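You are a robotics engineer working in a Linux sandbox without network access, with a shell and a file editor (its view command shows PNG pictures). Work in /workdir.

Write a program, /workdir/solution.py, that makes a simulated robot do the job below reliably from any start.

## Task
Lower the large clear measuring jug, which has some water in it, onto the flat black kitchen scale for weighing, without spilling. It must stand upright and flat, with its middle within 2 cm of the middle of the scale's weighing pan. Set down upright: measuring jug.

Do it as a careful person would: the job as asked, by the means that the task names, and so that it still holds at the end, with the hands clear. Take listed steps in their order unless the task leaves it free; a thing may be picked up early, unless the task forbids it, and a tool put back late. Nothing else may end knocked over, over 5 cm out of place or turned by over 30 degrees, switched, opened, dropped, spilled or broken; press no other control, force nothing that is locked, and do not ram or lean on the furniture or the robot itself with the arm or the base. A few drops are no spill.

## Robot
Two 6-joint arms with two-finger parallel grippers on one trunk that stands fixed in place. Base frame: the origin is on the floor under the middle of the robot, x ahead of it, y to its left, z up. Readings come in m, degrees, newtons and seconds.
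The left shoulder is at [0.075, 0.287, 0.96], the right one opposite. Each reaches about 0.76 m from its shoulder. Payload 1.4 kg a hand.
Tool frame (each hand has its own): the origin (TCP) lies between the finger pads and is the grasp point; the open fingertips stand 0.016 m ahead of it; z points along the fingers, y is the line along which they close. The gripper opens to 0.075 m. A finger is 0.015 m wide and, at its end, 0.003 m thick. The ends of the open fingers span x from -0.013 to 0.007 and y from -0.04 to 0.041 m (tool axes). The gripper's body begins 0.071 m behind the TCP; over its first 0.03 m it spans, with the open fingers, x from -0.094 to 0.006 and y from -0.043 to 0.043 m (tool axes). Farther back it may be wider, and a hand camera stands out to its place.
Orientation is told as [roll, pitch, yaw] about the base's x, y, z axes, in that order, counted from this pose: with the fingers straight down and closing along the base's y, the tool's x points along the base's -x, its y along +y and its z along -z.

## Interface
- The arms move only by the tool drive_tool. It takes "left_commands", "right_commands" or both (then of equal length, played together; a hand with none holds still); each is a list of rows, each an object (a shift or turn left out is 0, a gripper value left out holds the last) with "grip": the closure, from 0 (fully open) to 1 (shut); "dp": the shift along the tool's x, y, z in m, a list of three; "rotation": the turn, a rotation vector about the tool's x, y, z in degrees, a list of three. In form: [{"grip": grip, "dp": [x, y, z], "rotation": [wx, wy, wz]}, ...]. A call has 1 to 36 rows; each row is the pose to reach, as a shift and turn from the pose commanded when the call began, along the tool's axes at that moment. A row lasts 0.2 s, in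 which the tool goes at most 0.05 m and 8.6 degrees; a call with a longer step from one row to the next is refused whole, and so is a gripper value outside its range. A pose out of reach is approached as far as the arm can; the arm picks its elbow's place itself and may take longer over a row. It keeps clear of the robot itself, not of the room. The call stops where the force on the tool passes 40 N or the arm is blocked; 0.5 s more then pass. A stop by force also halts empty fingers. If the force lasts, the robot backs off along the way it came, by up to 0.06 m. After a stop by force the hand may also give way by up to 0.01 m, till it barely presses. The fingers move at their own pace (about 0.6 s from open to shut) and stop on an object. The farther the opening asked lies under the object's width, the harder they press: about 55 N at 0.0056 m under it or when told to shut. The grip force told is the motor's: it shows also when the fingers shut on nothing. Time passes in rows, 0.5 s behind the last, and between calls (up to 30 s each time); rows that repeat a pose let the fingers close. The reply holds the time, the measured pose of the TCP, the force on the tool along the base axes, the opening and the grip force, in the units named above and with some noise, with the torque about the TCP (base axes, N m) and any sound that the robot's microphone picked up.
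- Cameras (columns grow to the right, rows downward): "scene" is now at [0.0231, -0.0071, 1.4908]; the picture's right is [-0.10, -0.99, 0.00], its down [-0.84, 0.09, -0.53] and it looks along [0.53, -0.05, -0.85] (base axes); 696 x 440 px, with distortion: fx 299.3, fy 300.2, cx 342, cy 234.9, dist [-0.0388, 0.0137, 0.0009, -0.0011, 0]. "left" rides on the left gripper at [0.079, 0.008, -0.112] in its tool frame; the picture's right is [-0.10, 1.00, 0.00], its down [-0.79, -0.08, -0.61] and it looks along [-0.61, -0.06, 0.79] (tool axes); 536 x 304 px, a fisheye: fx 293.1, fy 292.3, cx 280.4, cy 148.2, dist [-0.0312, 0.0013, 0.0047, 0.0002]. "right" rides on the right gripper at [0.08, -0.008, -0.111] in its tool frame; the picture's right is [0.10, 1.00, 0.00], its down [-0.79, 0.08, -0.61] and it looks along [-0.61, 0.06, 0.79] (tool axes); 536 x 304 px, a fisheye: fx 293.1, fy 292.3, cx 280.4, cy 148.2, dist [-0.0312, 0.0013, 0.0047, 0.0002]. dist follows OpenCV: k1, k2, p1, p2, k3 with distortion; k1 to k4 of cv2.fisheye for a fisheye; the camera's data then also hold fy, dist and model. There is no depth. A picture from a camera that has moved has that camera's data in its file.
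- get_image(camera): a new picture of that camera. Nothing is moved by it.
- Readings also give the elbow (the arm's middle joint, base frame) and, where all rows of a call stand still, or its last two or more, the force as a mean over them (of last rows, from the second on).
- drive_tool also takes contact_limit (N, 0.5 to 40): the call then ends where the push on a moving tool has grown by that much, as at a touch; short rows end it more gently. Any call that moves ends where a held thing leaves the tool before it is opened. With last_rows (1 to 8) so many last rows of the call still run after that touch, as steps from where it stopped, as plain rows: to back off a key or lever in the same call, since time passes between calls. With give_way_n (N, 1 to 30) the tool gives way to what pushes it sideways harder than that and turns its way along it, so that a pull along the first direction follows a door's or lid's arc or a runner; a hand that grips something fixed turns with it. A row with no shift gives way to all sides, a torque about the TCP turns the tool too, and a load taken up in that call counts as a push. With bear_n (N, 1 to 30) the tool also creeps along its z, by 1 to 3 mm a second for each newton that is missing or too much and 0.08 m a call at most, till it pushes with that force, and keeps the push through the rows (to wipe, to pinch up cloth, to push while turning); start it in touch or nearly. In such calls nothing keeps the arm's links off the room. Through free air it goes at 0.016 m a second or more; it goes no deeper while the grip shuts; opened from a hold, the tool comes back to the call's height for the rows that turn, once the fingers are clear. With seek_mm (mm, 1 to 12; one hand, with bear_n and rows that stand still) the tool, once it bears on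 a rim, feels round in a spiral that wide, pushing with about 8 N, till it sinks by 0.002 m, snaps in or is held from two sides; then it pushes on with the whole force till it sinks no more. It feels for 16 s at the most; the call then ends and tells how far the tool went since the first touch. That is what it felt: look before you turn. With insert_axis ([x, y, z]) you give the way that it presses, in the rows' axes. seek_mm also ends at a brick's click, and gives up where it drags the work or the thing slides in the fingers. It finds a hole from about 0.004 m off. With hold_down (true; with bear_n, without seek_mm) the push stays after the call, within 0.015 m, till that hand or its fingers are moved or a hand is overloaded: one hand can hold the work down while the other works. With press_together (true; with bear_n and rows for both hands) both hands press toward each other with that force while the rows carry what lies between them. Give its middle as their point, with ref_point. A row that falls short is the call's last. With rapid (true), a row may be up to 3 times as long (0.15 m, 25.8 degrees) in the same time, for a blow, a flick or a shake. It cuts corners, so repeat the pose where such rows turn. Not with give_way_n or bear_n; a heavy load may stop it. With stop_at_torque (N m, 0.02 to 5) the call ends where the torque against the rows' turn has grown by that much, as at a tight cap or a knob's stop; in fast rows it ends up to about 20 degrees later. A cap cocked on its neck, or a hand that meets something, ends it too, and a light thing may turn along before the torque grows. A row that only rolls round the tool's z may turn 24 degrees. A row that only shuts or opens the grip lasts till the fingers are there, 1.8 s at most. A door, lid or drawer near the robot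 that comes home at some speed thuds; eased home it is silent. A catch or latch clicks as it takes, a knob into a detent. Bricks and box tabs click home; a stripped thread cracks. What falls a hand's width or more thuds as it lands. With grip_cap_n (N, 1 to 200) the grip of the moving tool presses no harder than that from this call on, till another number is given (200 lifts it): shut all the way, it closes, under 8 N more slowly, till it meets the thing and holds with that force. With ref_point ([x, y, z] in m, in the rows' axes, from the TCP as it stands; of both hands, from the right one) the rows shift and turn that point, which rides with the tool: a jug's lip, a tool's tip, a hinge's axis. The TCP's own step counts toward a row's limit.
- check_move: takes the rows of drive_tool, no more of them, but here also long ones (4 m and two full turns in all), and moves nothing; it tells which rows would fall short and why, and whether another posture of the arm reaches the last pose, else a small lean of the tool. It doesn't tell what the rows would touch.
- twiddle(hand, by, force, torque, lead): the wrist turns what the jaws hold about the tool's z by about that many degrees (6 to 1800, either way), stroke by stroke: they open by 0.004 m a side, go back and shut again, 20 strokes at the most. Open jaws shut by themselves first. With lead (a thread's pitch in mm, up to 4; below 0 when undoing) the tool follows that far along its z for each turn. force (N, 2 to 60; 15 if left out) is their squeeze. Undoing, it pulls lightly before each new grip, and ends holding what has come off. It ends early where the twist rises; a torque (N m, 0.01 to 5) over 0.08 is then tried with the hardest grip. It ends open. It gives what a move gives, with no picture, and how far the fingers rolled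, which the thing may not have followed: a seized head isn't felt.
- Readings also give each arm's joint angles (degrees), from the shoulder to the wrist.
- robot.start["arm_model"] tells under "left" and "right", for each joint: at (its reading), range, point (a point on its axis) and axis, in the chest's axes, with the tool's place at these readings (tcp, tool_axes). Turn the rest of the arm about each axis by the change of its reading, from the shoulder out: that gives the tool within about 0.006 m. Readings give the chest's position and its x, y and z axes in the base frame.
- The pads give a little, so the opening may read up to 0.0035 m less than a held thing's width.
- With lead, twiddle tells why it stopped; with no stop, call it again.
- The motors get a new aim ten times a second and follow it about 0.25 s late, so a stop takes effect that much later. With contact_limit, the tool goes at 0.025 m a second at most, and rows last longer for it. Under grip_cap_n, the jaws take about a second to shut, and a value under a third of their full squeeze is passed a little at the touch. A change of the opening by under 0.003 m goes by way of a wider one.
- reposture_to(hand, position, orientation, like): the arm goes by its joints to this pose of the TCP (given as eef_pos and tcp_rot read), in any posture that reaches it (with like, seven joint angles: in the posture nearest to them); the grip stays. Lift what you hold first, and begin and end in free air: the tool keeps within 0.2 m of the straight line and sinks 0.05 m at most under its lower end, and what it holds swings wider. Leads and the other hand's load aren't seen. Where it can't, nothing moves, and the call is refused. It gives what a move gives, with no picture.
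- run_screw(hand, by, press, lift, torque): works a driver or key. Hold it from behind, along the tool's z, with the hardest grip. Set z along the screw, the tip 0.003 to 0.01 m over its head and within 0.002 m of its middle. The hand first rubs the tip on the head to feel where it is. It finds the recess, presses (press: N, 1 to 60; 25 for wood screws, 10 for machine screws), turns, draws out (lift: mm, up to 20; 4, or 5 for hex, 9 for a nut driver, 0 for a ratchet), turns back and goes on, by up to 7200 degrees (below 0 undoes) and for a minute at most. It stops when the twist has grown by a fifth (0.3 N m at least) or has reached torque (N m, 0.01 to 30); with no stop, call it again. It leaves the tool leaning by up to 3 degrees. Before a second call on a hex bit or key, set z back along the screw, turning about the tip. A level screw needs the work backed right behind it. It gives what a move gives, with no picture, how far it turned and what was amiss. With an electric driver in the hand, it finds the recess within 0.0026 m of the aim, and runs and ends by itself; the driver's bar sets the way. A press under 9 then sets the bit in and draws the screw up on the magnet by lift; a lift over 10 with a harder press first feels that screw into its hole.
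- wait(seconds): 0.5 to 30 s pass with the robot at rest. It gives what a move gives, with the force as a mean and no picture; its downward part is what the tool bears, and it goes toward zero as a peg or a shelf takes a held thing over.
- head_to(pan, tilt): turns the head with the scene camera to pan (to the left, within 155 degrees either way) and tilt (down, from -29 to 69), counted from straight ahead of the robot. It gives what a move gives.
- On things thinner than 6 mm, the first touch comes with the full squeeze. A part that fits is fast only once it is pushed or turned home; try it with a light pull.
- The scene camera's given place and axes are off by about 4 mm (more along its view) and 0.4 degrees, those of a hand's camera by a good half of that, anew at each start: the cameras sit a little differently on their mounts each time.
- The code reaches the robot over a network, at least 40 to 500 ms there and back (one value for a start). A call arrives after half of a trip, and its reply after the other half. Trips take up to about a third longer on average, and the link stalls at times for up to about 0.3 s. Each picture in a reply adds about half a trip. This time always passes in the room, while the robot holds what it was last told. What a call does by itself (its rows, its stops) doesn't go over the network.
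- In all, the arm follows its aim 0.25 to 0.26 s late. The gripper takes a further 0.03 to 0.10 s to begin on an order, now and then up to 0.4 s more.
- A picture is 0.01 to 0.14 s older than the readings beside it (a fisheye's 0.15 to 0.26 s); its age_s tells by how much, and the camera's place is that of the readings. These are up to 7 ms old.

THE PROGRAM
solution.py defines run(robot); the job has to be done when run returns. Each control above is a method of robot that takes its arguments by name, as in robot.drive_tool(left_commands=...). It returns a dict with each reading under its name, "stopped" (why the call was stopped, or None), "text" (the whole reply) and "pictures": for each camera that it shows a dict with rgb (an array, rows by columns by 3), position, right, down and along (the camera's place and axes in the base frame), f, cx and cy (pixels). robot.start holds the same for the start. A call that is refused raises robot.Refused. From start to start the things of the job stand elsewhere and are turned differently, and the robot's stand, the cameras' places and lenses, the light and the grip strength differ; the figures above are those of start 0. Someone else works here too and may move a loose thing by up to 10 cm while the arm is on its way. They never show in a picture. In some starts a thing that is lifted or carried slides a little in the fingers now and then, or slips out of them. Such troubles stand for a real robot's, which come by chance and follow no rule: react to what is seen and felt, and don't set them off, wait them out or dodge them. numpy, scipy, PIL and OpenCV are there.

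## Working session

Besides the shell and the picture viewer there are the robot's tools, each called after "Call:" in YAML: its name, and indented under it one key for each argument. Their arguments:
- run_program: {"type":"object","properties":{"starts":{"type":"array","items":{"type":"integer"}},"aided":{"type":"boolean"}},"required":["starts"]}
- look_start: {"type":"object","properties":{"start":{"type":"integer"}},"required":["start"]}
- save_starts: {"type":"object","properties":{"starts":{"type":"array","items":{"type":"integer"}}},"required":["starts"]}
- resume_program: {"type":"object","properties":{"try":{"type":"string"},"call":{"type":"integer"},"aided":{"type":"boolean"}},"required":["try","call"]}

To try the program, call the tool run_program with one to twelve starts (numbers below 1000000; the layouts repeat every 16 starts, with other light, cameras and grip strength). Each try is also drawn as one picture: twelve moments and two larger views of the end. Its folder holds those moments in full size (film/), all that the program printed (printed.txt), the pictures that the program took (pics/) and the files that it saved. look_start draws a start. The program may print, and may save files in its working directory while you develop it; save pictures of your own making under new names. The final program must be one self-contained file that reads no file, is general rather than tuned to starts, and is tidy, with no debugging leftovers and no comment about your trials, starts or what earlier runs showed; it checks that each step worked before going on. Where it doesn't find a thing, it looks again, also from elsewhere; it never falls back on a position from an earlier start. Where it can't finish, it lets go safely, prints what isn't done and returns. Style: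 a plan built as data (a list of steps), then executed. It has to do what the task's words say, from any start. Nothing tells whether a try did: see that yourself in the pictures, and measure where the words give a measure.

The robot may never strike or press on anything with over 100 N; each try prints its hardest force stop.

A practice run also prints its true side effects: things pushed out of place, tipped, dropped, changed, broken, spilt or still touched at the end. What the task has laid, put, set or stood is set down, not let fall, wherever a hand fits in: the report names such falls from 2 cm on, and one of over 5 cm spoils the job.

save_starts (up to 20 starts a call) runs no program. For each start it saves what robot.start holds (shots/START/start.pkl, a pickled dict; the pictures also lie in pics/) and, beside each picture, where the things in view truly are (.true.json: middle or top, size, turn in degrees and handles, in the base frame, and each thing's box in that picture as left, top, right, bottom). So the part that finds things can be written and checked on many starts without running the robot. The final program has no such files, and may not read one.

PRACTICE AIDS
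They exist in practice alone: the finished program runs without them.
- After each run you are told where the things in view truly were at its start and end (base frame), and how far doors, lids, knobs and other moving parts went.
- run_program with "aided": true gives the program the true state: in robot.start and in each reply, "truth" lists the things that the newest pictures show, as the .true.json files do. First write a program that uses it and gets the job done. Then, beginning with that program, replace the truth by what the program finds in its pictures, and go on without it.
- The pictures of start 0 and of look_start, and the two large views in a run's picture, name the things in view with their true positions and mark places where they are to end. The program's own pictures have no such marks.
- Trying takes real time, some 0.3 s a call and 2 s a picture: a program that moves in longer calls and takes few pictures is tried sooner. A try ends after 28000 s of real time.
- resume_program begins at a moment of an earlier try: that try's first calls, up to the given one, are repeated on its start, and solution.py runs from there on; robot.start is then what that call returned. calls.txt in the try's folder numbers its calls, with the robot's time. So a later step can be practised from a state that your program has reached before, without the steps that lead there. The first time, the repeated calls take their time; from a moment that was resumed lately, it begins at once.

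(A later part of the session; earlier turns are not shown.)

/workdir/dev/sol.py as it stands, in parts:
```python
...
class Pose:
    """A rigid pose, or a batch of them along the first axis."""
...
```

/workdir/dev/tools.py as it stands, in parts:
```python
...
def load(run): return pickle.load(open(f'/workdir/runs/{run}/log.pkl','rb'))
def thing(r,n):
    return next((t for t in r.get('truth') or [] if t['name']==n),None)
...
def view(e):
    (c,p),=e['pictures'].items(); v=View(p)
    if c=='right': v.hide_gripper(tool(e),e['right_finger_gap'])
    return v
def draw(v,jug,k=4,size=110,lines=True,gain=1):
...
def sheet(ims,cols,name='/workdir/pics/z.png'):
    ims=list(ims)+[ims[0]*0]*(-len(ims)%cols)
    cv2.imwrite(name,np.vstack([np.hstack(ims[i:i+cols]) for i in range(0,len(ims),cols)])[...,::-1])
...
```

Call:
run_program:
  starts: [1,6]
  aided: true

```text
start 1: the program ran to its end; ended at 338 s after 220 calls; force stops 0; side effects: jug is still touched; picture: runs/008_start1/film.png
truly, at the start (base frame, m): measuring jug middle [0.474, -0.085, 0.852], turned -90.0 degrees; kitchen scale pan top [0.598, 0.13, 0.798], turned -90.0 degrees; kitchen scale tare button middle [0.494, 0.075, 0.799], slid to -0.0 (shut 0.0, open 0.002); kitchen scale middle [0.58, 0.13, 0.789], turned -90.0 degrees; filming light switch middle [0.6, 0.331, 1.257], slid to -0.0 (shut 0.0, open 0.01)
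truly, at the end (base frame, m): measuring jug middle [0.503, -0.114, 0.86], turned -103.0 degrees; kitchen scale pan top [0.598, 0.13, 0.798], turned -90.0 degrees; wax pick middle [0.737, -0.187, 0.79], turned 99.0 degrees; kitchen scale tare button middle [0.494, 0.075, 0.799], slid to -0.0 (shut 0.0, open 0.002); kitchen scale middle [0.58, 0.13, 0.789], turned -90.0 degrees; ribbon bow middle [0.834, -0.202, 0.789], turned to -4.5 degrees (shut -9.0, open 60.0); christmas card middle [0.828, -0.262, 0.786], turned -103.0 degrees; card front middle [0.829, -0.263, 0.788], turned to -0.0 degrees (shut 0.0, open 172.0); ribbon bow middle [0.838, -0.233, 0.792], turned to 0.0 degrees (shut -4.0, open 60.0); tweezer grip middle [0.836, -0.396, 0.796], turned to -0.0 degrees (shut 0.0, open 4.0); tweezers middle [0.838, -0.389, 0.791], turned -99.0 degrees; nozzle cap middle [0.878, -0.347, 0.811], turned -10.0 degrees
truly, parts that move: kitchen scale tare button slides from 0 (shut) to 2 (open) mm: -0 at the start, -0 to -0 on the way, -0 at the end; filming light switch slides from 0 (shut) to 10 (open) mm: -0 at the start, -0 to -0 on the way, -0 at the end; card front turns from 0 (shut) to 172 (open) degrees: -0 at the start, -0 to -0 on the way, -0 at the end; ribbon bow turns from -9 (shut) to 60 (open) degrees: -4.5 at the start, -4.5 to -4.5 on the way, -4.5 at the end; ribbon bow turns from -4 (shut) to 60 (open) degrees: 0 at the start, 0 to 0 on the way, 0 at the end; tweezer grip turns from 0 (shut) to 4 (open) degrees: -0 at the start, -0 to -0 on the way, -0 at the end
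G (0.083, 0.122, 25) [0.0827 0.0035 0.1241] [(58, 14)]
G (0.083, 0.112, 25) [ 0.0827 -0.0004  0.1108] [(58, 1), (58, 1), (36, 17)]
G (0.08, 0.13, 25) [ 0.0788 -0.0001  0.1303] [(58, 8), (58, 8), (36, 14)]
G (0.076, 0.124, 25) [ 0.0762 -0.0008  0.1245] [(58, 2), (58, 2), (36, 2), (30, 2), (24, 2), (18, 2), (18, 2), (12, 18)]
G (0.076, 0.112, 25) [ 0.076  -0.      0.1128] [(57, 1), (56, 1), (37, 1), (30, 1), (24, 1), (18, 1), (18, 1), (12, 1)]
G (0.076, 0.095, 25) [ 0.0762 -0.0009  0.0955] [(56, 1), (56, 1), (36, 1), (30, 1), (24, 1), (18, 1), (18, 1), (13, 1)]
G (0.078, 0.132, 10) [ 0.0772 -0.0009  0.1333] [(58, 3), (58, 3), (36, 12)]
G (0.078, 0.12, 35) [0.0779 0.0001 0.1211] [(57, 1), (57, 1), (33, 11)]
CRASH Traceback (most recent call last):
File "solution.py", line 687, in run
File "solution.py", line 645, in run
File "solution.py", line 467, in settle
File "solution.py", line 460, in steer
<run_path>.Setback: the arm does not follow

start 6: the program ran to its end; ended at 472 s after 257 calls; force stops 0; side effects: none; picture: runs/008_start6/film.png
truly, at the start (base frame, m): measuring jug middle [0.584, -0.03, 0.852], turned -90.0 degrees; kitchen scale pan top [0.648, 0.18, 0.798], turned -90.0 degrees; kitchen scale tare button middle [0.544, 0.125, 0.799], slid to -0.0 (shut 0.0, open 0.002); kitchen scale middle [0.63, 0.18, 0.789], turned -90.0 degrees; filming light switch middle [0.65, 0.381, 1.257], slid to -0.0 (shut 0.0, open 0.01)
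truly, at the end (base frame, m): measuring jug middle [0.579, -0.082, 0.852], turned -115.0 degrees; kitchen scale pan top [0.648, 0.18, 0.798], turned -90.0 degrees; wax pick middle [0.787, -0.137, 0.79], turned 99.0 degrees; paper star middle [0.808, -0.278, 0.786], turned -75.0 degrees; kitchen scale tare button middle [0.544, 0.125, 0.799], slid to -0.0 (shut 0.0, open 0.002); christmas card middle [0.878, -0.212, 0.786], turned -103.0 degrees; card front middle [0.879, -0.213, 0.788], turned to -0.0 degrees (shut 0.0, open 172.0); ribbon bow middle [0.884, -0.152, 0.789], turned to -4.5 degrees (shut -9.0, open 60.0); ribbon bow middle [0.888, -0.183, 0.792], turned to 0.0 degrees (shut -4.0, open 60.0); pick cap middle [0.841, -0.38, 0.791], turned 69.0 degrees; kitchen scale middle [0.63, 0.18, 0.789], turned -90.0 degrees; tweezer grip middle [0.886, -0.346, 0.796], turned to -0.0 degrees (shut 0.0, open 4.0); tweezers middle [0.888, -0.339, 0.791], turned -99.0 degrees; nozzle cap middle [0.928, -0.297, 0.811], turned -10.0 degrees
truly, parts that move: kitchen scale tare button slides from 0 (shut) to 2 (open) mm: -0 at the start, -0 to -0 on the way, -0 at the end; filming light switch slides from 0 (shut) to 10 (open) mm: -0 at the start, -0 to -0 on the way, -0 at the end; card front turns from 0 (shut) to 172 (open) degrees: -0 at the start, -0 to -0 on the way, -0 at the end; ribbon bow turns from -9 (shut) to 60 (open) degrees: -4.5 at the start, -4.5 to -4.5 on the way, -4.5 at the end; ribbon bow turns from -4 (shut) to 60 (open) degrees: 0 at the start, 0 to 0 on the way, 0 at the end; tweezer grip turns from 0 (shut) to 4 (open) degrees: -0 at the start, -0 to -0 on the way, -0 at the end
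G (0.083, 0.122, 25) [0.0827 0.0019 0.1244] [(48, 1), (49, 1), (31, 2), (31, 2), (25, 2), (20, 2), (16, 3), (11, 10)]
G (0.083, 0.112, 25) [0.0828 0.0002 0.113 ] [(48, 4), (48, 4), (30, 4), (31, 4), (25, 4), (21, 3), (15, 4), (10, 4)]
G (0.08, 0.13, 25) [ 0.081  -0.0009  0.1295] [(49, 2), (49, 2), (30, 2), (31, 2), (25, 2), (20, 2), (16, 8), (10, 20)]
G (0.076, 0.124, 25) [ 0.0757 -0.0008  0.1235] [(49, 15)]
G (0.076, 0.112, 25) [ 0.0748 -0.0002  0.1121] [(47, 14)]
G (0.076, 0.095, 25) [ 0.0759 -0.0012  0.0948] [(50, 10)]
G (0.078, 0.132, 10) [0.079  0.0001 0.1324] [(49, 13)]
G (0.078, 0.12, 35) [ 0.0783 -0.0003  0.1204] [(48, 5), (48, 5), (31, 5), (30, 5), (25, 5), (20, 5), (15, 6), (10, 19)]
G (0.078, 0.108, 35) [0.0779 0.0006 0.1087] [(48, 1), (48, 1), (31, 1), (31, 1), (26, 1), (20, 1), (16, 2), (10, 2)]
G (0.08, 0.112, 45) [0.08   0.0009 0.1121] [(47, 14)]
```

```bash
cd /workdir/dev; python3 -c "
from tools import *
ims=[]
for run in ('008_start1','008_start6'):
  L=load(run); line=''; last=None; k=0
  for e in L:
    if e['call']=='note' and e['args'][0]=='refine': print(line); line='REF %s %s %.2f | '%(e['args'][2].round(3),e['args'][4].round(0),e['args'][5])
    if e['call']=='drive_tool' and e['right_finger_gap']<0.024 and 'grip_cap_n' not in e['kw']:
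        j=thing(e,'measuring jug'); line+=' z%.0f/%.0f t%d g%.1f;'%(1000*e['right_eef_pos'][2]-780,1000*j['centre'][2]-852,j['tilt'],1000*e['right_finger_gap'])
    if e['call']=='get_image' and 'right' in e['pictures'] and e['right_finger_gap']<0.024 and k<7: ims.append(e['pictures']['right']['rgb'][::-1,::-1][60:,140:364]); k+=1
  print(line)
sheet(ims,7)
"
```

```text
REF [-0.006  0.002 -0.005] [-5.  4.  0.] 1.05 | 
REF [-0.008  0.003 -0.002] [-6.  5. -1.] 0.95 |  z134/1 t0 g22.3; z134/1 t0 g22.0; z140/3 t3 g22.0; z152/9 t8 g21.6; z160/12 t12 g22.0; z163/13 t14 g21.6; z154/11 t10 g21.6;
REF [-0.006  0.002 -0.006] [-4.  5. -0.] 1.08 |  z123/1 t0 g21.6; z123/1 t0 g20.9; z128/3 t3 g20.9; z138/11 t4 g20.9; z147/20 t2 g20.9; z152/27 t1 g20.9; z148/14 t14 g20.9;
REF [-0.007  0.003 -0.   ] [-6.  5. -1.] 0.98 |  z140/1 t0 g22.0; z140/1 t0 g22.0; z147/3 t3 g22.0; z158/9 t8 g22.0; z164/13 t9 g22.0; z167/17 t8 g22.0; z160/11 t11 g21.6;
REF [-0.009 -0.004 -0.009] [-1.  5. -1.] 1.00 |  z137/1 t0 g22.0; z137/1 t0 g21.6; z142/3 t2 g21.6; z154/13 t4 g21.6; z160/19 t3 g21.6; z164/25 t2 g21.6; z162/15 t16 g21.6;
REF [-0.008 -0.006 -0.012] [-0.  5. -1.] 0.98 |  z126/1 t0 g21.6; z126/0 t0 g21.2; z132/3 t3 g20.9; z142/12 t4 g20.9; z152/23 t2 g20.9; z156/28 t1 g20.9; z130/3 t2 g21.2;
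REF [-0.009 -0.008 -0.011] [-0.  5. -1.] 0.94 |  z109/0 t0 g20.2; z109/1 t0 g19.4; z114/3 t3 g19.4; z126/14 t3 g19.4; z131/19 t2 g19.1; z137/26 t1 g19.1; z112/2 t2 g19.1;
REF [-0.008 -0.01  -0.01 ] [ 1.  5. -1.] 0.88 |  z144/1 t0 g22.0; z144/1 t0 g21.6; z149/3 t2 g21.6; z157/8 t5 g21.6; z164/15 t5 g21.6; z173/26 t3 g21.6; z161/11 t11 g21.6;
REF [-0.011 -0.008 -0.006] [-1.  5. -2.] 0.89 |  z131/0 t0 g21.6; z131/0 t0 g21.2; z136/3 t3 g21.2; z145/11 t4 g21.2; z153/19 t3 g21.2; z161/29 t1 g21.2; z168/9 t8 g21.6; z170/0 t0 g23.8;
REF [-0.003  0.001  0.017] [2. 3. 2.] 0.70 |  z92/1 t0 g20.5; z92/1 t0 g19.4; z97/3 t3 g19.4; z108/8 t7 g19.4;

REF [0.002 0.008 0.006] [-4. -0.  1.] 1.02 | 
REF [ 0.003 -0.005  0.007] [-1.  0.  1.] 0.91 |  z117/0 t0 g21.7; z117/0 t0 g21.3; z120/2 t1 g21.3; z126/5 t5 g21.3; z132/11 t4 g21.3; z144/25 t1 g21.3; z134/10 t10 g20.9;
REF [ 0.003 -0.005  0.003] [0. 0. 1.] 0.94 |  z111/1 t0 g20.9; z111/1 t0 g20.5; z114/2 t2 g20.5; z123/6 t6 g20.5; z129/12 t5 g20.5; z139/24 t4 g20.5; z117/4 t4 g20.5;
REF [ 0.004 -0.007  0.009] [-2.  0.  2.] 0.94 |  z124/1 t0 g21.7; z124/1 t0 g21.7; z128/3 t2 g21.7; z134/6 t5 g21.7; z148/21 t3 g21.7; z153/27 t2 g21.7; z152/17 t19 g21.7;
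REF [0.005 0.008 0.013] [-7.  3.  1.] 1.02 |  z119/0 t0 g21.7; z119/0 t0 g21.3; z123/2 t1 g21.3; z127/4 t4 g21.3; z135/7 t7 g21.3; z143/12 t12 g21.7; z149/14 t15 g21.7; z134/9 t9 g21.3;
REF [0.002 0.006 0.012] [-6.  2.  0.] 1.13 |  z109/1 t0 g20.9; z109/1 t0 g20.5; z114/3 t2 g20.5; z118/5 t4 g20.5; z126/9 t8 g20.5; z134/12 t12 g20.5; z137/13 t14 g20.5; z129/11 t11 g20.5;
REF [0.002 0.002 0.01 ] [-5.  2. -0.] 1.10 |  z92/0 t0 g20.1; z92/1 t0 g19.0; z97/3 t2 g19.0; z101/5 t5 g19.0; z104/7 t5 g19.0; z133/10 t10 g21.3; z134/10 t10 g21.3; z112/0 t0 g20.9;
REF [0.006 0.008 0.015] [-8.  2.  1.] 1.13 |  z126/1 t0 g22.0; z126/1 t0 g22.0; z130/2 t2 g22.0; z138/6 t6 g22.0; z145/9 t9 g22.0; z150/11 t11 g22.0; z154/13 t13 g22.0; z148/12 t12 g22.0;
REF [ 0.003 -0.001 -0.005] [ 1. -1.  1.] 1.08 |  z125/1 t0 g21.7; z125/1 t0 g21.7; z130/3 t2 g21.7; z135/5 t5 g21.7; z137/7 t5 g21.7; z148/19 t3 g21.7; z155/24 t5 g21.7; z151/15 t17 g21.7;
REF [ 0.003 -0.001 -0.007] [ 2. -1.  2.] 1.08 |  z114/0 t0 g21.3; z114/0 t0 g20.9; z118/3 t2 g20.9; z122/4 t4 g20.9; z127/8 t4 g20.9; z140/23 t2 g20.9; z143/27 t1 g20.9; z118/3 t2 g20.5;
REF [ 0.002  0.001 -0.003] [-0. -1.  1.] 1.08 |  z114/0 t0 g20.9; z114/1 t0 g20.5; z120/4 t3 g20.5; z125/6 t5 g20.5; z135/11 t11 g20.5; z139/13 t14 g20.5; z143/17 t14 g20.5; z132/11 t11 g20.5;
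```

View /workdir/pics/z.png

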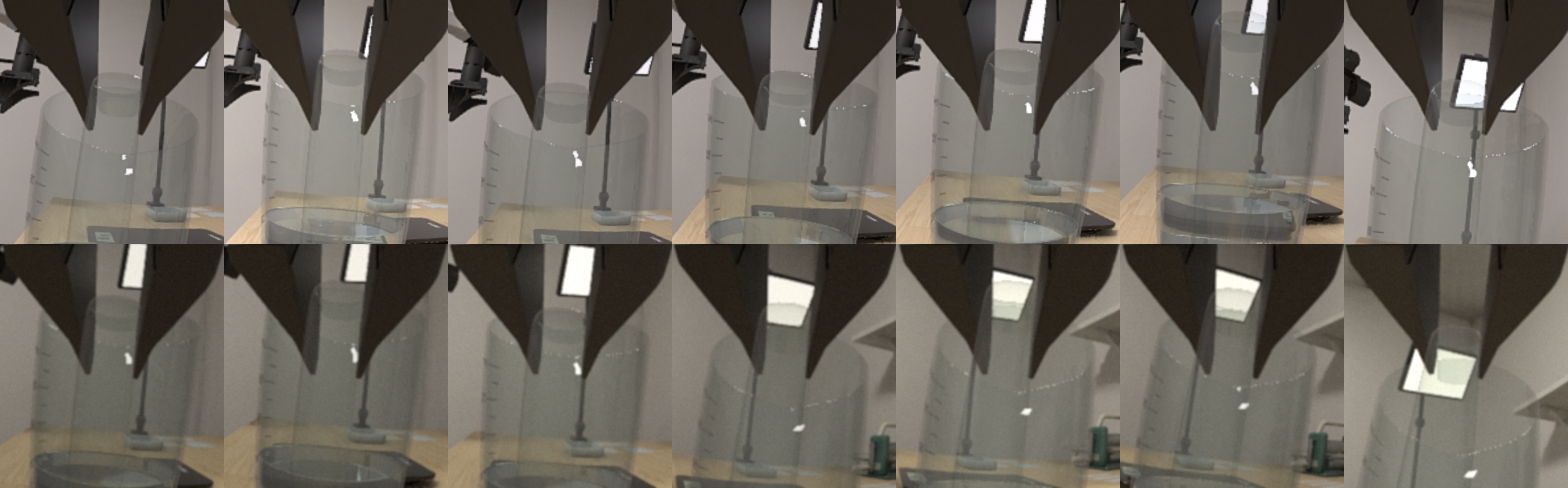

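```bash
cd /workdir/dev; python3 -c "
from tools import *
ims=[]
for run,idx in (('008_start6',(2,4,7)),('008_start1',(1,5,9))):
  L=load(run); N=[i for i,e in enumerate(L) if e['call']=='note' and e['args'][0]=='refine']
  for k in idx: ims.append(draw(view(L[N[k]-1]),Pose(*L[N[k]]['jug']),2.3,210,gain=1.5))
sheet(ims,3)
"
```

```text
(no output)
```

View /workdir/pics/z.png

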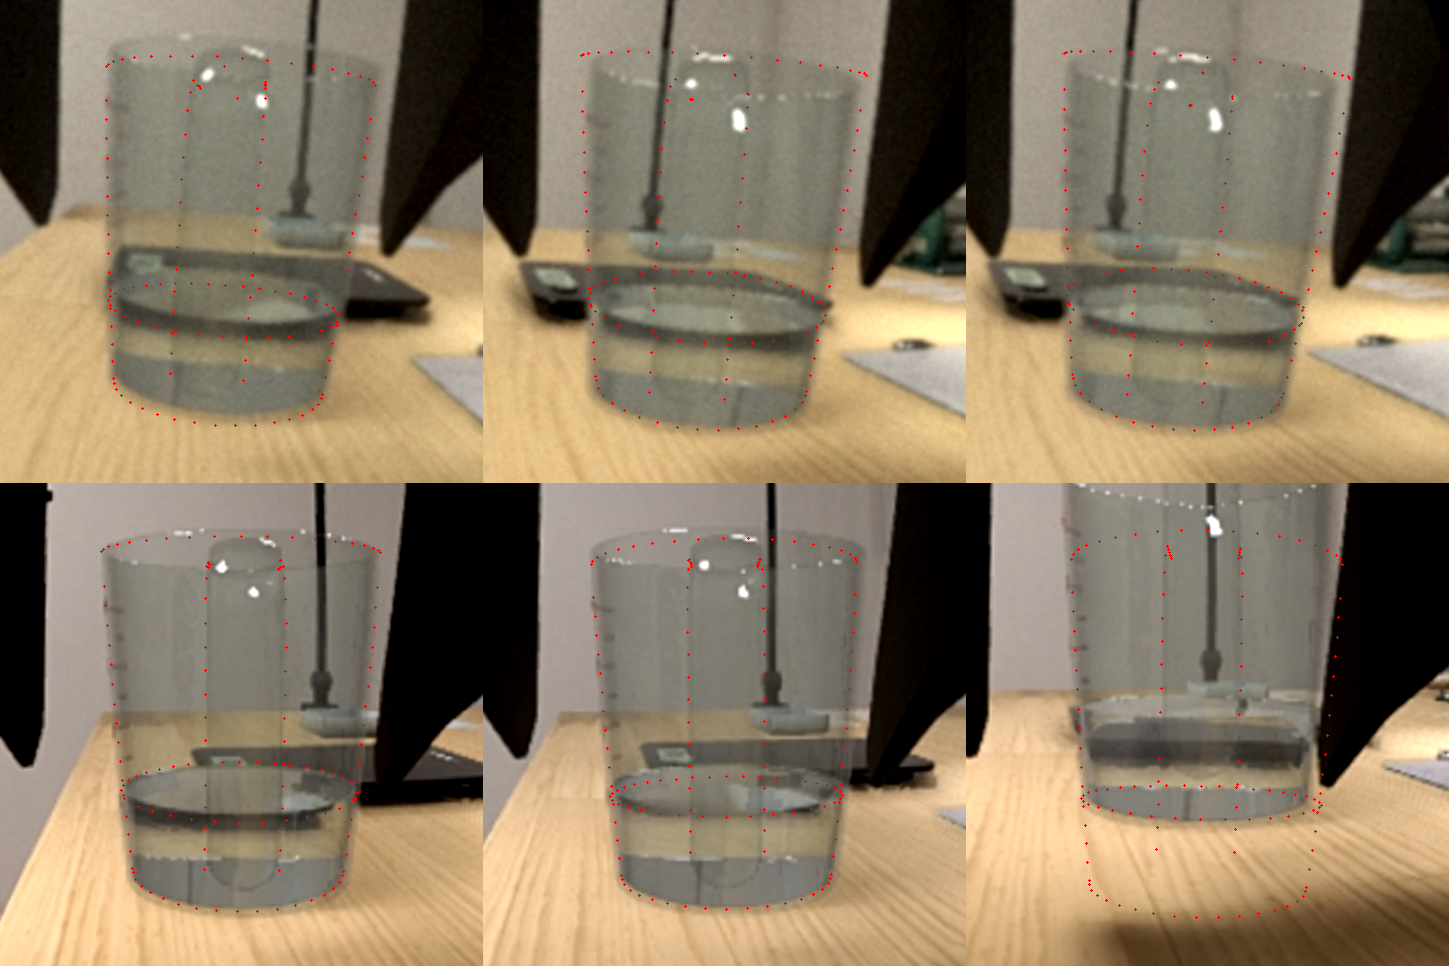

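```bash
cd /workdir/dev; ls; cat mk.sh; cat p1_head.py p2_geom.py
```

```text
D.pkl
F.pkl
base.py
e1.py
e2.py
e3.py
ed.py
kin.py
mk.sh
p1_head.py
p2_geom.py
p3_vision.py
p4_arm.py
p5_job.py
r2.py
sol.py
t1.py
t2.py
t3.py
t4.py
t5.py
t6.py
tools.py
vis.py
wrap.py
cd /workdir/dev
cat p1_head.py p2_geom.py p3_vision.py p4_arm.py p5_job.py $1 wrap.py > sol.py; cp sol.py ../solution.py; python3 -c "import sol"
"""Stand the measuring jug on the middle of the kitchen scale's pan.

The head camera finds jug and scale by fitting their outlines to the picture.
The right hand turns the jug until its handle faces the arm, grips the bend of
the handle, carries the jug low over the table and lowers it onto the pan.
"""

from collections import namedtuple

import cv2
import numpy as np
from scipy.spatial.transform import Rotation

UP = np.array([0.0, 0.0, 1.0])
TABLE_Z = 0.78
WORK_AREA = ((0.34, 0.92), (-0.62, 0.50))

# The jug's frame: origin in the middle of its foot, x toward the handle, z up.
JUG_HEIGHT = 0.145
FOOT_RADIUS = 0.0483
RIM_RADIUS = 0.060
SPOUT_LENGTH = 0.0115
WATER_LEVEL = 0.041
WATER_RADIUS = 0.0525
HANDLE_X = 0.094
HANDLE_HALF_WIDTH = 0.0118
HANDLE_HALF_THICKNESS = 0.0055
HANDLE_SPINE = np.array(
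    [(x, 0, 0.134) for x in (0.063, 0.068, 0.072)]
    + [(0.077 + 0.019 * np.sin(a), 0, 0.115 + 0.019 * np.cos(a)) for a in np.linspace(0, np.pi / 2, 5)]
    + list(np.linspace((0.0958, 0, 0.108), (0.0935, 0, 0.038), 11)))
JUG_MIDDLE = np.array([0.006, 0.0, 0.0])  # between the body's axis and the middle of body plus handle

# The scale's frame: origin in the middle of its underside, x away from the display.
SCALE_HALF = np.array([0.110, 0.085])
SCALE_HEIGHT = 0.018
PAN_MIDDLE = np.array([0.018, 0.0, SCALE_HEIGHT])


# ---------------------------------------------------------------- geometry

def unit(v):
    return v / (np.linalg.norm(v, axis=-1, keepdims=True) + 1e-12)


def wrap(degrees):
    return (degrees + 180) % 360 - 180


def turn(rotation_vector):
    return Rotation.from_rotvec(rotation_vector, degrees=True).as_matrix()


def turn_of(matrix):
    return Rotation.from_matrix(matrix).as_rotvec(degrees=True)


def yaw_turn(degrees):
    return turn(np.multiply.outer(degrees, UP))


def grid(*axes):
    return np.stack(np.meshgrid(*axes, indexing="ij"), -1).reshape(-1, len(axes))


class Pose:
    """A rigid pose, or a batch of them along the first axis."""

    def __init__(self, position, axes=np.eye(3)):
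        self.position = np.array(position, float)
        self.axes = np.array(axes, float)

    def __matmul__(self, other):
        return Pose(self.at(other.position), self.axes @ other.axes)

    def __getitem__(self, index):
        return Pose(self.position[index], self.axes[index])

    def at(self, point):
        return self.position + np.einsum("...ij,...j->...i", self.axes, point)

    def inverse(self):
        return Pose(-np.einsum("...ji,...j->...i", self.axes, self.position), np.swapaxes(self.axes, -1, -2))

    def shifted(self, shift):
        return Pose(self.position + shift, self.axes)

    def toward(self, other, share):
        return Pose(self.position + share * (other.position - self.position),
                    turn(share * turn_of(other.axes @ self.axes.T)) @ self.axes)

    def distance(self, other):
        return np.linalg.norm(other.position - self.position, axis=-1)

    def angle(self, other):
        return np.linalg.norm(turn_of(other.axes @ self.axes.T), axis=-1)

    @property
    def yaw(self):
        return np.degrees(np.arctan2(self.axes[1, 0], self.axes[0, 0]))

    @property
    def tilt(self):
        return np.degrees(np.arccos(np.clip(self.axes[2, 2], -1, 1)))


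def standing(places, z):
    """Upright poses at height z from rows of (x, y, yaw)."""
    places = np.asarray(places, float)
    return Pose(places * [1, 1, 0] + np.multiply.outer(z, UP), yaw_turn(places[..., 2]))


def place_of(pose):
    return np.array([*pose.position[:2], pose.yaw])


def tool_pose(position, roll_pitch_yaw):
    return Pose(position, Rotation.from_euler("xyz", roll_pitch_yaw, degrees=True).as_matrix() * [-1, 1, -1])


def pointing(position, heading, dip):
    """A tool pose whose fingers point along a heading, dipped under the horizontal."""
    return tool_pose(position, [0, dip - 90, heading])


def maximise(score, guess, spread, rounds=12, samples=160):
    """Cross-entropy search; score maps rows of parameters to numbers."""
    random = np.random.default_rng(0)
    mean, covariance = np.array(guess, float), np.diag(np.square(spread))
    for _ in range(rounds):
        rows = random.multivariate_normal(mean, covariance, samples)
        steps = rows[np.argsort(-score(rows))[:samples // 8]] - mean
        covariance = 0.25 * covariance + 0.75 * steps.T @ steps / len(steps)
        mean = mean + steps.mean(0)
    return mean, float(score(mean[None])[0])
```

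```bash
cd /workdir/dev; cat p3_vision.py
```

```text
# ---------------------------------------------------------------- vision

Curve = namedtuple("Curve", "points faint")  # runs anticlockwise round the thing as the camera sees it


class View:
    """One picture with its camera model."""

    def __init__(self, picture):
        self.rgb = np.asarray(picture["rgb"], np.float32)
        self.position = np.array(picture["position"], float)
        self.axes = np.array([picture[name] for name in ("right", "down", "along")], float)
        self.focal = np.array([picture["f"], picture.get("fy", picture["f"])])
        self.centre = np.array([picture["cx"], picture["cy"]])
        self.distortion = np.array(picture.get("dist", np.zeros(5)), float)
        self.fisheye = picture.get("model") == "fisheye"
        self.grey = self.rgb.mean(2)
        self.visible = np.ones_like(self.grey)
        self._edges = {}

    def project(self, points):
        x, y, z = np.moveaxis((points - self.position) @ self.axes.T, -1, 0)
        k = self.distortion
        if self.fisheye:
            radius = np.hypot(x, y) + 1e-9
            angle = np.arctan2(radius, z)
            gain = angle * np.polyval([*k[3::-1], 1], angle ** 2) / radius
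            u, v = x * gain, y * gain
        else:
            x, y = x / np.maximum(z, 0.05), y / np.maximum(z, 0.05)
            square = x * x + y * y
            gain = np.polyval([k[4], k[1], k[0], 1], square)
            u = x * gain + 2 * k[2] * x * y + k[3] * (square + 2 * x * x)
            v = y * gain + 2 * k[3] * x * y + k[2] * (square + 2 * y * y)
        return np.stack([u, v], -1) * self.focal + self.centre

    def pixels(self, poses, points):
        """Where points of a thing appear, for each of a batch of its poses."""
        return self.project(poses.position[:, None] + points @ np.swapaxes(poses.axes, -1, -2))

    @staticmethod
    def sample(image, pixels):
        return cv2.remap(image, pixels.astype(np.float32), None, cv2.INTER_LINEAR)

    def hide_gripper(self, tool, gap):
        """Leave out what the gripper covers in its own camera's picture."""
        tip = grid((-0.013, 0.007), (0, 0.003), (0.016,))
        root = grid((-0.075, 0.007), (0, 0.033), (-0.058,))
        finger = np.vstack([tip, root]) + [0, gap / 2, 0]
        body = grid((-0.094, 0.006), (-0.06, 0.06), (-0.1, -0.058))
        for solid in (finger, finger * [1, -1, 1], body):
            hull = cv2.convexHull(np.round(self.project(tool.at(solid))).astype(np.int32))
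            cv2.fillConvexPoly(self.visible, hull, 0)
            cv2.polylines(self.visible, [hull], True, 0, 8)

    def edges(self, blur, faint):
        """Gradients toward the darker, less red side, scaled by the local contrast.

        With faint, strong edges count for little: clear plastic never makes them.
        """
        if (blur, faint) not in self._edges:
            log_rgb = np.log(cv2.GaussianBlur(self.rgb, (0, 0), blur) + 12)
            total = 0
            for mix, floor in (((-0.6, -0.4, 0), 0.02), ((-1, 0.8, 0.2), 0.011)):
                down, right = np.gradient(log_rgb @ np.float32(mix) * blur / floor)
                energy = 1 + cv2.GaussianBlur(right ** 2 + down ** 2, (0, 0), 2 * blur)[..., None]
                total = total + np.dstack([right, down]) / (energy / 2 if faint else np.sqrt(energy))
            self._edges[blur, faint] = np.float32(total * self.visible[..., None])
        return self._edges[blur, faint]

    def match(self, poses, outline, blur):
        """Mean edge strength along the curves of an outline, for each of a batch of poses."""
        strengths = []
        for curve in outline:
            pixels = self.pixels(poses, curve.points)
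            along = unit(np.diff(pixels, axis=1))
            edge = self.sample(self.edges(blur, curve.faint), (pixels[:, 1:] + pixels[:, :-1]) / 2)
            strengths.append(edge[..., 0] * along[..., 1] - edge[..., 1] * along[..., 0])
        return np.hstack(strengths).mean(1)


def ring(angle, radius, z):
    return np.stack(np.broadcast_arrays(radius * np.cos(angle), radius * np.sin(angle), z), -1)


def wall_radius(z):
    return FOOT_RADIUS + (RIM_RADIUS - FOOT_RADIUS) * z / JUG_HEIGHT


def body_outline(eye, up):
    """Water line, foot, walls and rim as seen from each eye (all in the jug's frame)."""
    bearing = np.arctan2(eye[:, 1:2], eye[:, :1])
    graze = np.arccos(np.clip(wall_radius(eye[:, 2:]) / np.hypot(eye[:, :1], eye[:, 1:2]), -1, 1))
    water = ring(bearing + np.linspace(0, 2 * np.pi, 37), WATER_RADIUS, WATER_LEVEL)
    water[..., 2] -= (water[..., :2] * up[:, None, :2]).sum(-1) / up[:, 2:]
    foot = ring(bearing + graze * np.linspace(-1, 1, 17), FOOT_RADIUS, 0.002)
    heights = np.linspace(0.004, JUG_HEIGHT - 0.015, 16)
    right = ring(bearing + graze, wall_radius(heights), heights)
    left = ring(bearing - graze, wall_radius(heights), heights)[:, ::-1]
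    sweep = np.linspace(-1, 1, 19)
    top = np.where(eye[:, 2:] > JUG_HEIGHT, bearing + np.pi + (np.pi - graze) * sweep, bearing - graze * sweep)
    spout = SPOUT_LENGTH * np.exp(-((top % (2 * np.pi) - np.pi) / 0.3) ** 2)
    rim = ring(top, RIM_RADIUS + spout, JUG_HEIGHT)
    return [Curve(water, False), Curve(foot, False), Curve(right, False), Curve(left, False), Curve(rim, True)]


def handle_outline(eye, up):
    """The two edges of the handle, a bent bar of oval section."""
    across = np.array([0.0, 1.0, 0.0])
    face = np.cross(unit(np.gradient(HANDLE_SPINE, axis=0)), across)
    ray = eye[:, None] - HANDLE_SPINE
    mix = unit(np.stack([HANDLE_HALF_WIDTH * (ray * face).sum(-1), -HANDLE_HALF_THICKNESS * ray[..., 1]], -1))
    edge = HANDLE_HALF_WIDTH * mix[..., :1] * across + HANDLE_HALF_THICKNESS * mix[..., 1:] * face
    return [Curve((HANDLE_SPINE + edge)[:, ::-1], True), Curve(HANDLE_SPINE - edge, True)]


def jug_match(view, jugs, blur, parts=(body_outline, handle_outline), level=True):
    """How well a batch of jug poses explains the picture; level: the water lies square to the jug."""
    eye = jugs.inverse().at(view.position)
    up = np.broadcast_to(UP, eye.shape) if level else jugs.axes[:, 2]
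    return view.match(jugs, [curve for part in parts for curve in part(eye, up)], blur)


def best_apart(rows, scores, count, apart):
    """The best rows whose first two columns lie apart from each other."""
    chosen = []
    while len(chosen) < count and len(rows):
        chosen.append(rows[np.argmax(scores)])
        keep = np.linalg.norm(rows[:, :2] - chosen[-1][:2], axis=1) > apart
        rows, scores = rows[keep], scores[keep]
    return chosen


def in_chunks(score, rows):
    return np.concatenate([score(rows[i:i + 4000]) for i in range(0, len(rows), 4000)])


def work_area(step):
    return grid(*(np.arange(low, high, step) for low, high in WORK_AREA), (0,))


def find_jug(view, support):
    """The standing jug's pose in a head picture, or None; support gives the height under places."""
    def score(blur, parts=(body_outline, handle_outline)):
        return lambda places: jug_match(view, standing(places, support(places)), blur, parts)

    places = work_area(0.006)
    seeds = best_apart(places, in_chunks(score(2, [body_outline]), places), 4, 0.02)
    place, body = max((maximise(score(1, [body_outline]), seed, [0.004, 0.004, 0], 6) for seed in seeds),
                      key=lambda fit: fit[1])
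    places = place + grid((0,), (0,), np.arange(-180, 180, 1.0))
    place, _ = maximise(score(1), places[np.argmax(score(1)(places))], [0.001, 0.001, 2])
    body, handle = (score(1, [part])(place[None])[0] for part in (body_outline, handle_outline))
    note('find_jug', place, body, handle)
    return standing(place, support(place)) if body > 0.8 and handle > 0.35 else None


def refine_jug(view, tool, expected):
    """The jug's pose as the hand camera sees it, which takes the arm's own errors out; or None."""
    waist = Pose(0.06 * UP)
    ray = unit((expected @ waist).position - view.position)
    side = unit(np.cross(ray, UP))
    shifts = np.array([side, np.cross(side, ray), ray])
    tool_from_jug = expected.inverse().at(tool.position)

    def jugs(rows):
        return Pose((expected @ waist).position + rows[:, :3] @ shifts,
                    turn(rows[:, 3:]) @ expected.axes) @ waist.inverse()

    def score(blur):
        def rate(rows):
            poses = jugs(rows)
            surprise = (((poses.at(tool_from_jug) - tool.position) / 0.010) ** 2 + (rows[:, 3:] / 3.5) ** 2).sum(1)
            return jug_match(view, poses, blur) - 0.012 * surprise
        return rate

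    offsets = np.arange(-0.042, 0.043, 0.003)
    rows = grid(offsets, offsets, (-0.015, 0, 0.015), (0,), (0,), (0,))
    fits = []
    for row in best_apart(rows, jug_match(view, jugs(rows), 3), 3, 0.007):
        for blur, size in ((3, 3), (2, 1.5), (1.2, 0.8)):
            row, value = maximise(score(blur), row, size * np.array([0.001, 0.001, 0.003, 1, 1, 2]), samples=240)
        fits.append((value, row))
    jug = jugs(max(fits, key=lambda fit: fit[0])[1][None])
    quality = jug_match(view, jug, 1.2)[0]
    note('refine', 'tcp err', expected.at(jug[0].inverse().at(tool.position)) - tool.position, 'rot', turn_of(expected.axes @ jug[0].axes.T), quality, jug_match(view, jug, 1.2, [handle_outline])[0], view=view, jug=jug[0], expected=expected, tool=tool)
    return jug[0] if quality > 0.5 else None


def scale_match(view, scales, blur):
    """How well a batch of scale poses explains the picture: far sides show their top edge, near ones their foot."""
    eye = scales.inverse().at(view.position)
    outline = []
    for outward in np.array([(1, 0), (0, 1), (-1, 0), (0, -1)]):
        along = np.array([-outward[1], outward[0]])
        edge = outward * SCALE_HALF + np.outer(np.linspace(-1, 1, 13), along * (SCALE_HALF - 0.02))
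        near = (eye[:, :2] - outward * SCALE_HALF) @ outward > 0
        z = np.where(near, 0.005, SCALE_HEIGHT - 0.001)[:, None]
        outline.append(Curve(np.stack(np.broadcast_arrays(edge[:, 0], edge[:, 1], z), -1), False))
    return view.match(scales, outline, blur)


def find_scale(view):
    """The scale's pose in a head picture, or None."""
    def score(blur):
        return lambda places: scale_match(view, standing(places, TABLE_Z), blur)

    def greys(places, patch):
        return view.sample(view.grey, view.pixels(standing(places, TABLE_Z), patch))

    places = work_area(0.012)
    around = np.percentile(greys(places, ring(np.arange(12) * np.pi / 6, 0.065, SCALE_HEIGHT)), 35, axis=1)
    dark = places[(around > 0) & (around < 0.6 * np.median(around))]
    if not len(dark):
        return None
    places = (dark[:, None] + grid((0,), (0,), np.arange(-90, 90, 7.5))).reshape(-1, 3)
    seeds = best_apart(places, in_chunks(score(3), places), 3, 0.03)
    place, _ = max((maximise(score(2), seed, [0.006, 0.006, 4], 8) for seed in seeds), key=lambda fit: fit[1])
    place, quality = maximise(score(1), place, [0.002, 0.002, 1])
    both_ways = np.array([place, place + [0, 0, 180]])
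    display = grid(np.linspace(-0.095, -0.075, 4), np.linspace(-0.03, 0.03, 9), (SCALE_HEIGHT,))
    note('find_scale', place, quality, greys(both_ways, display).mean(1))
    return standing(both_ways[np.argmax(greys(both_ways, display).mean(1))], TABLE_Z) if quality > 1.3 else None
```

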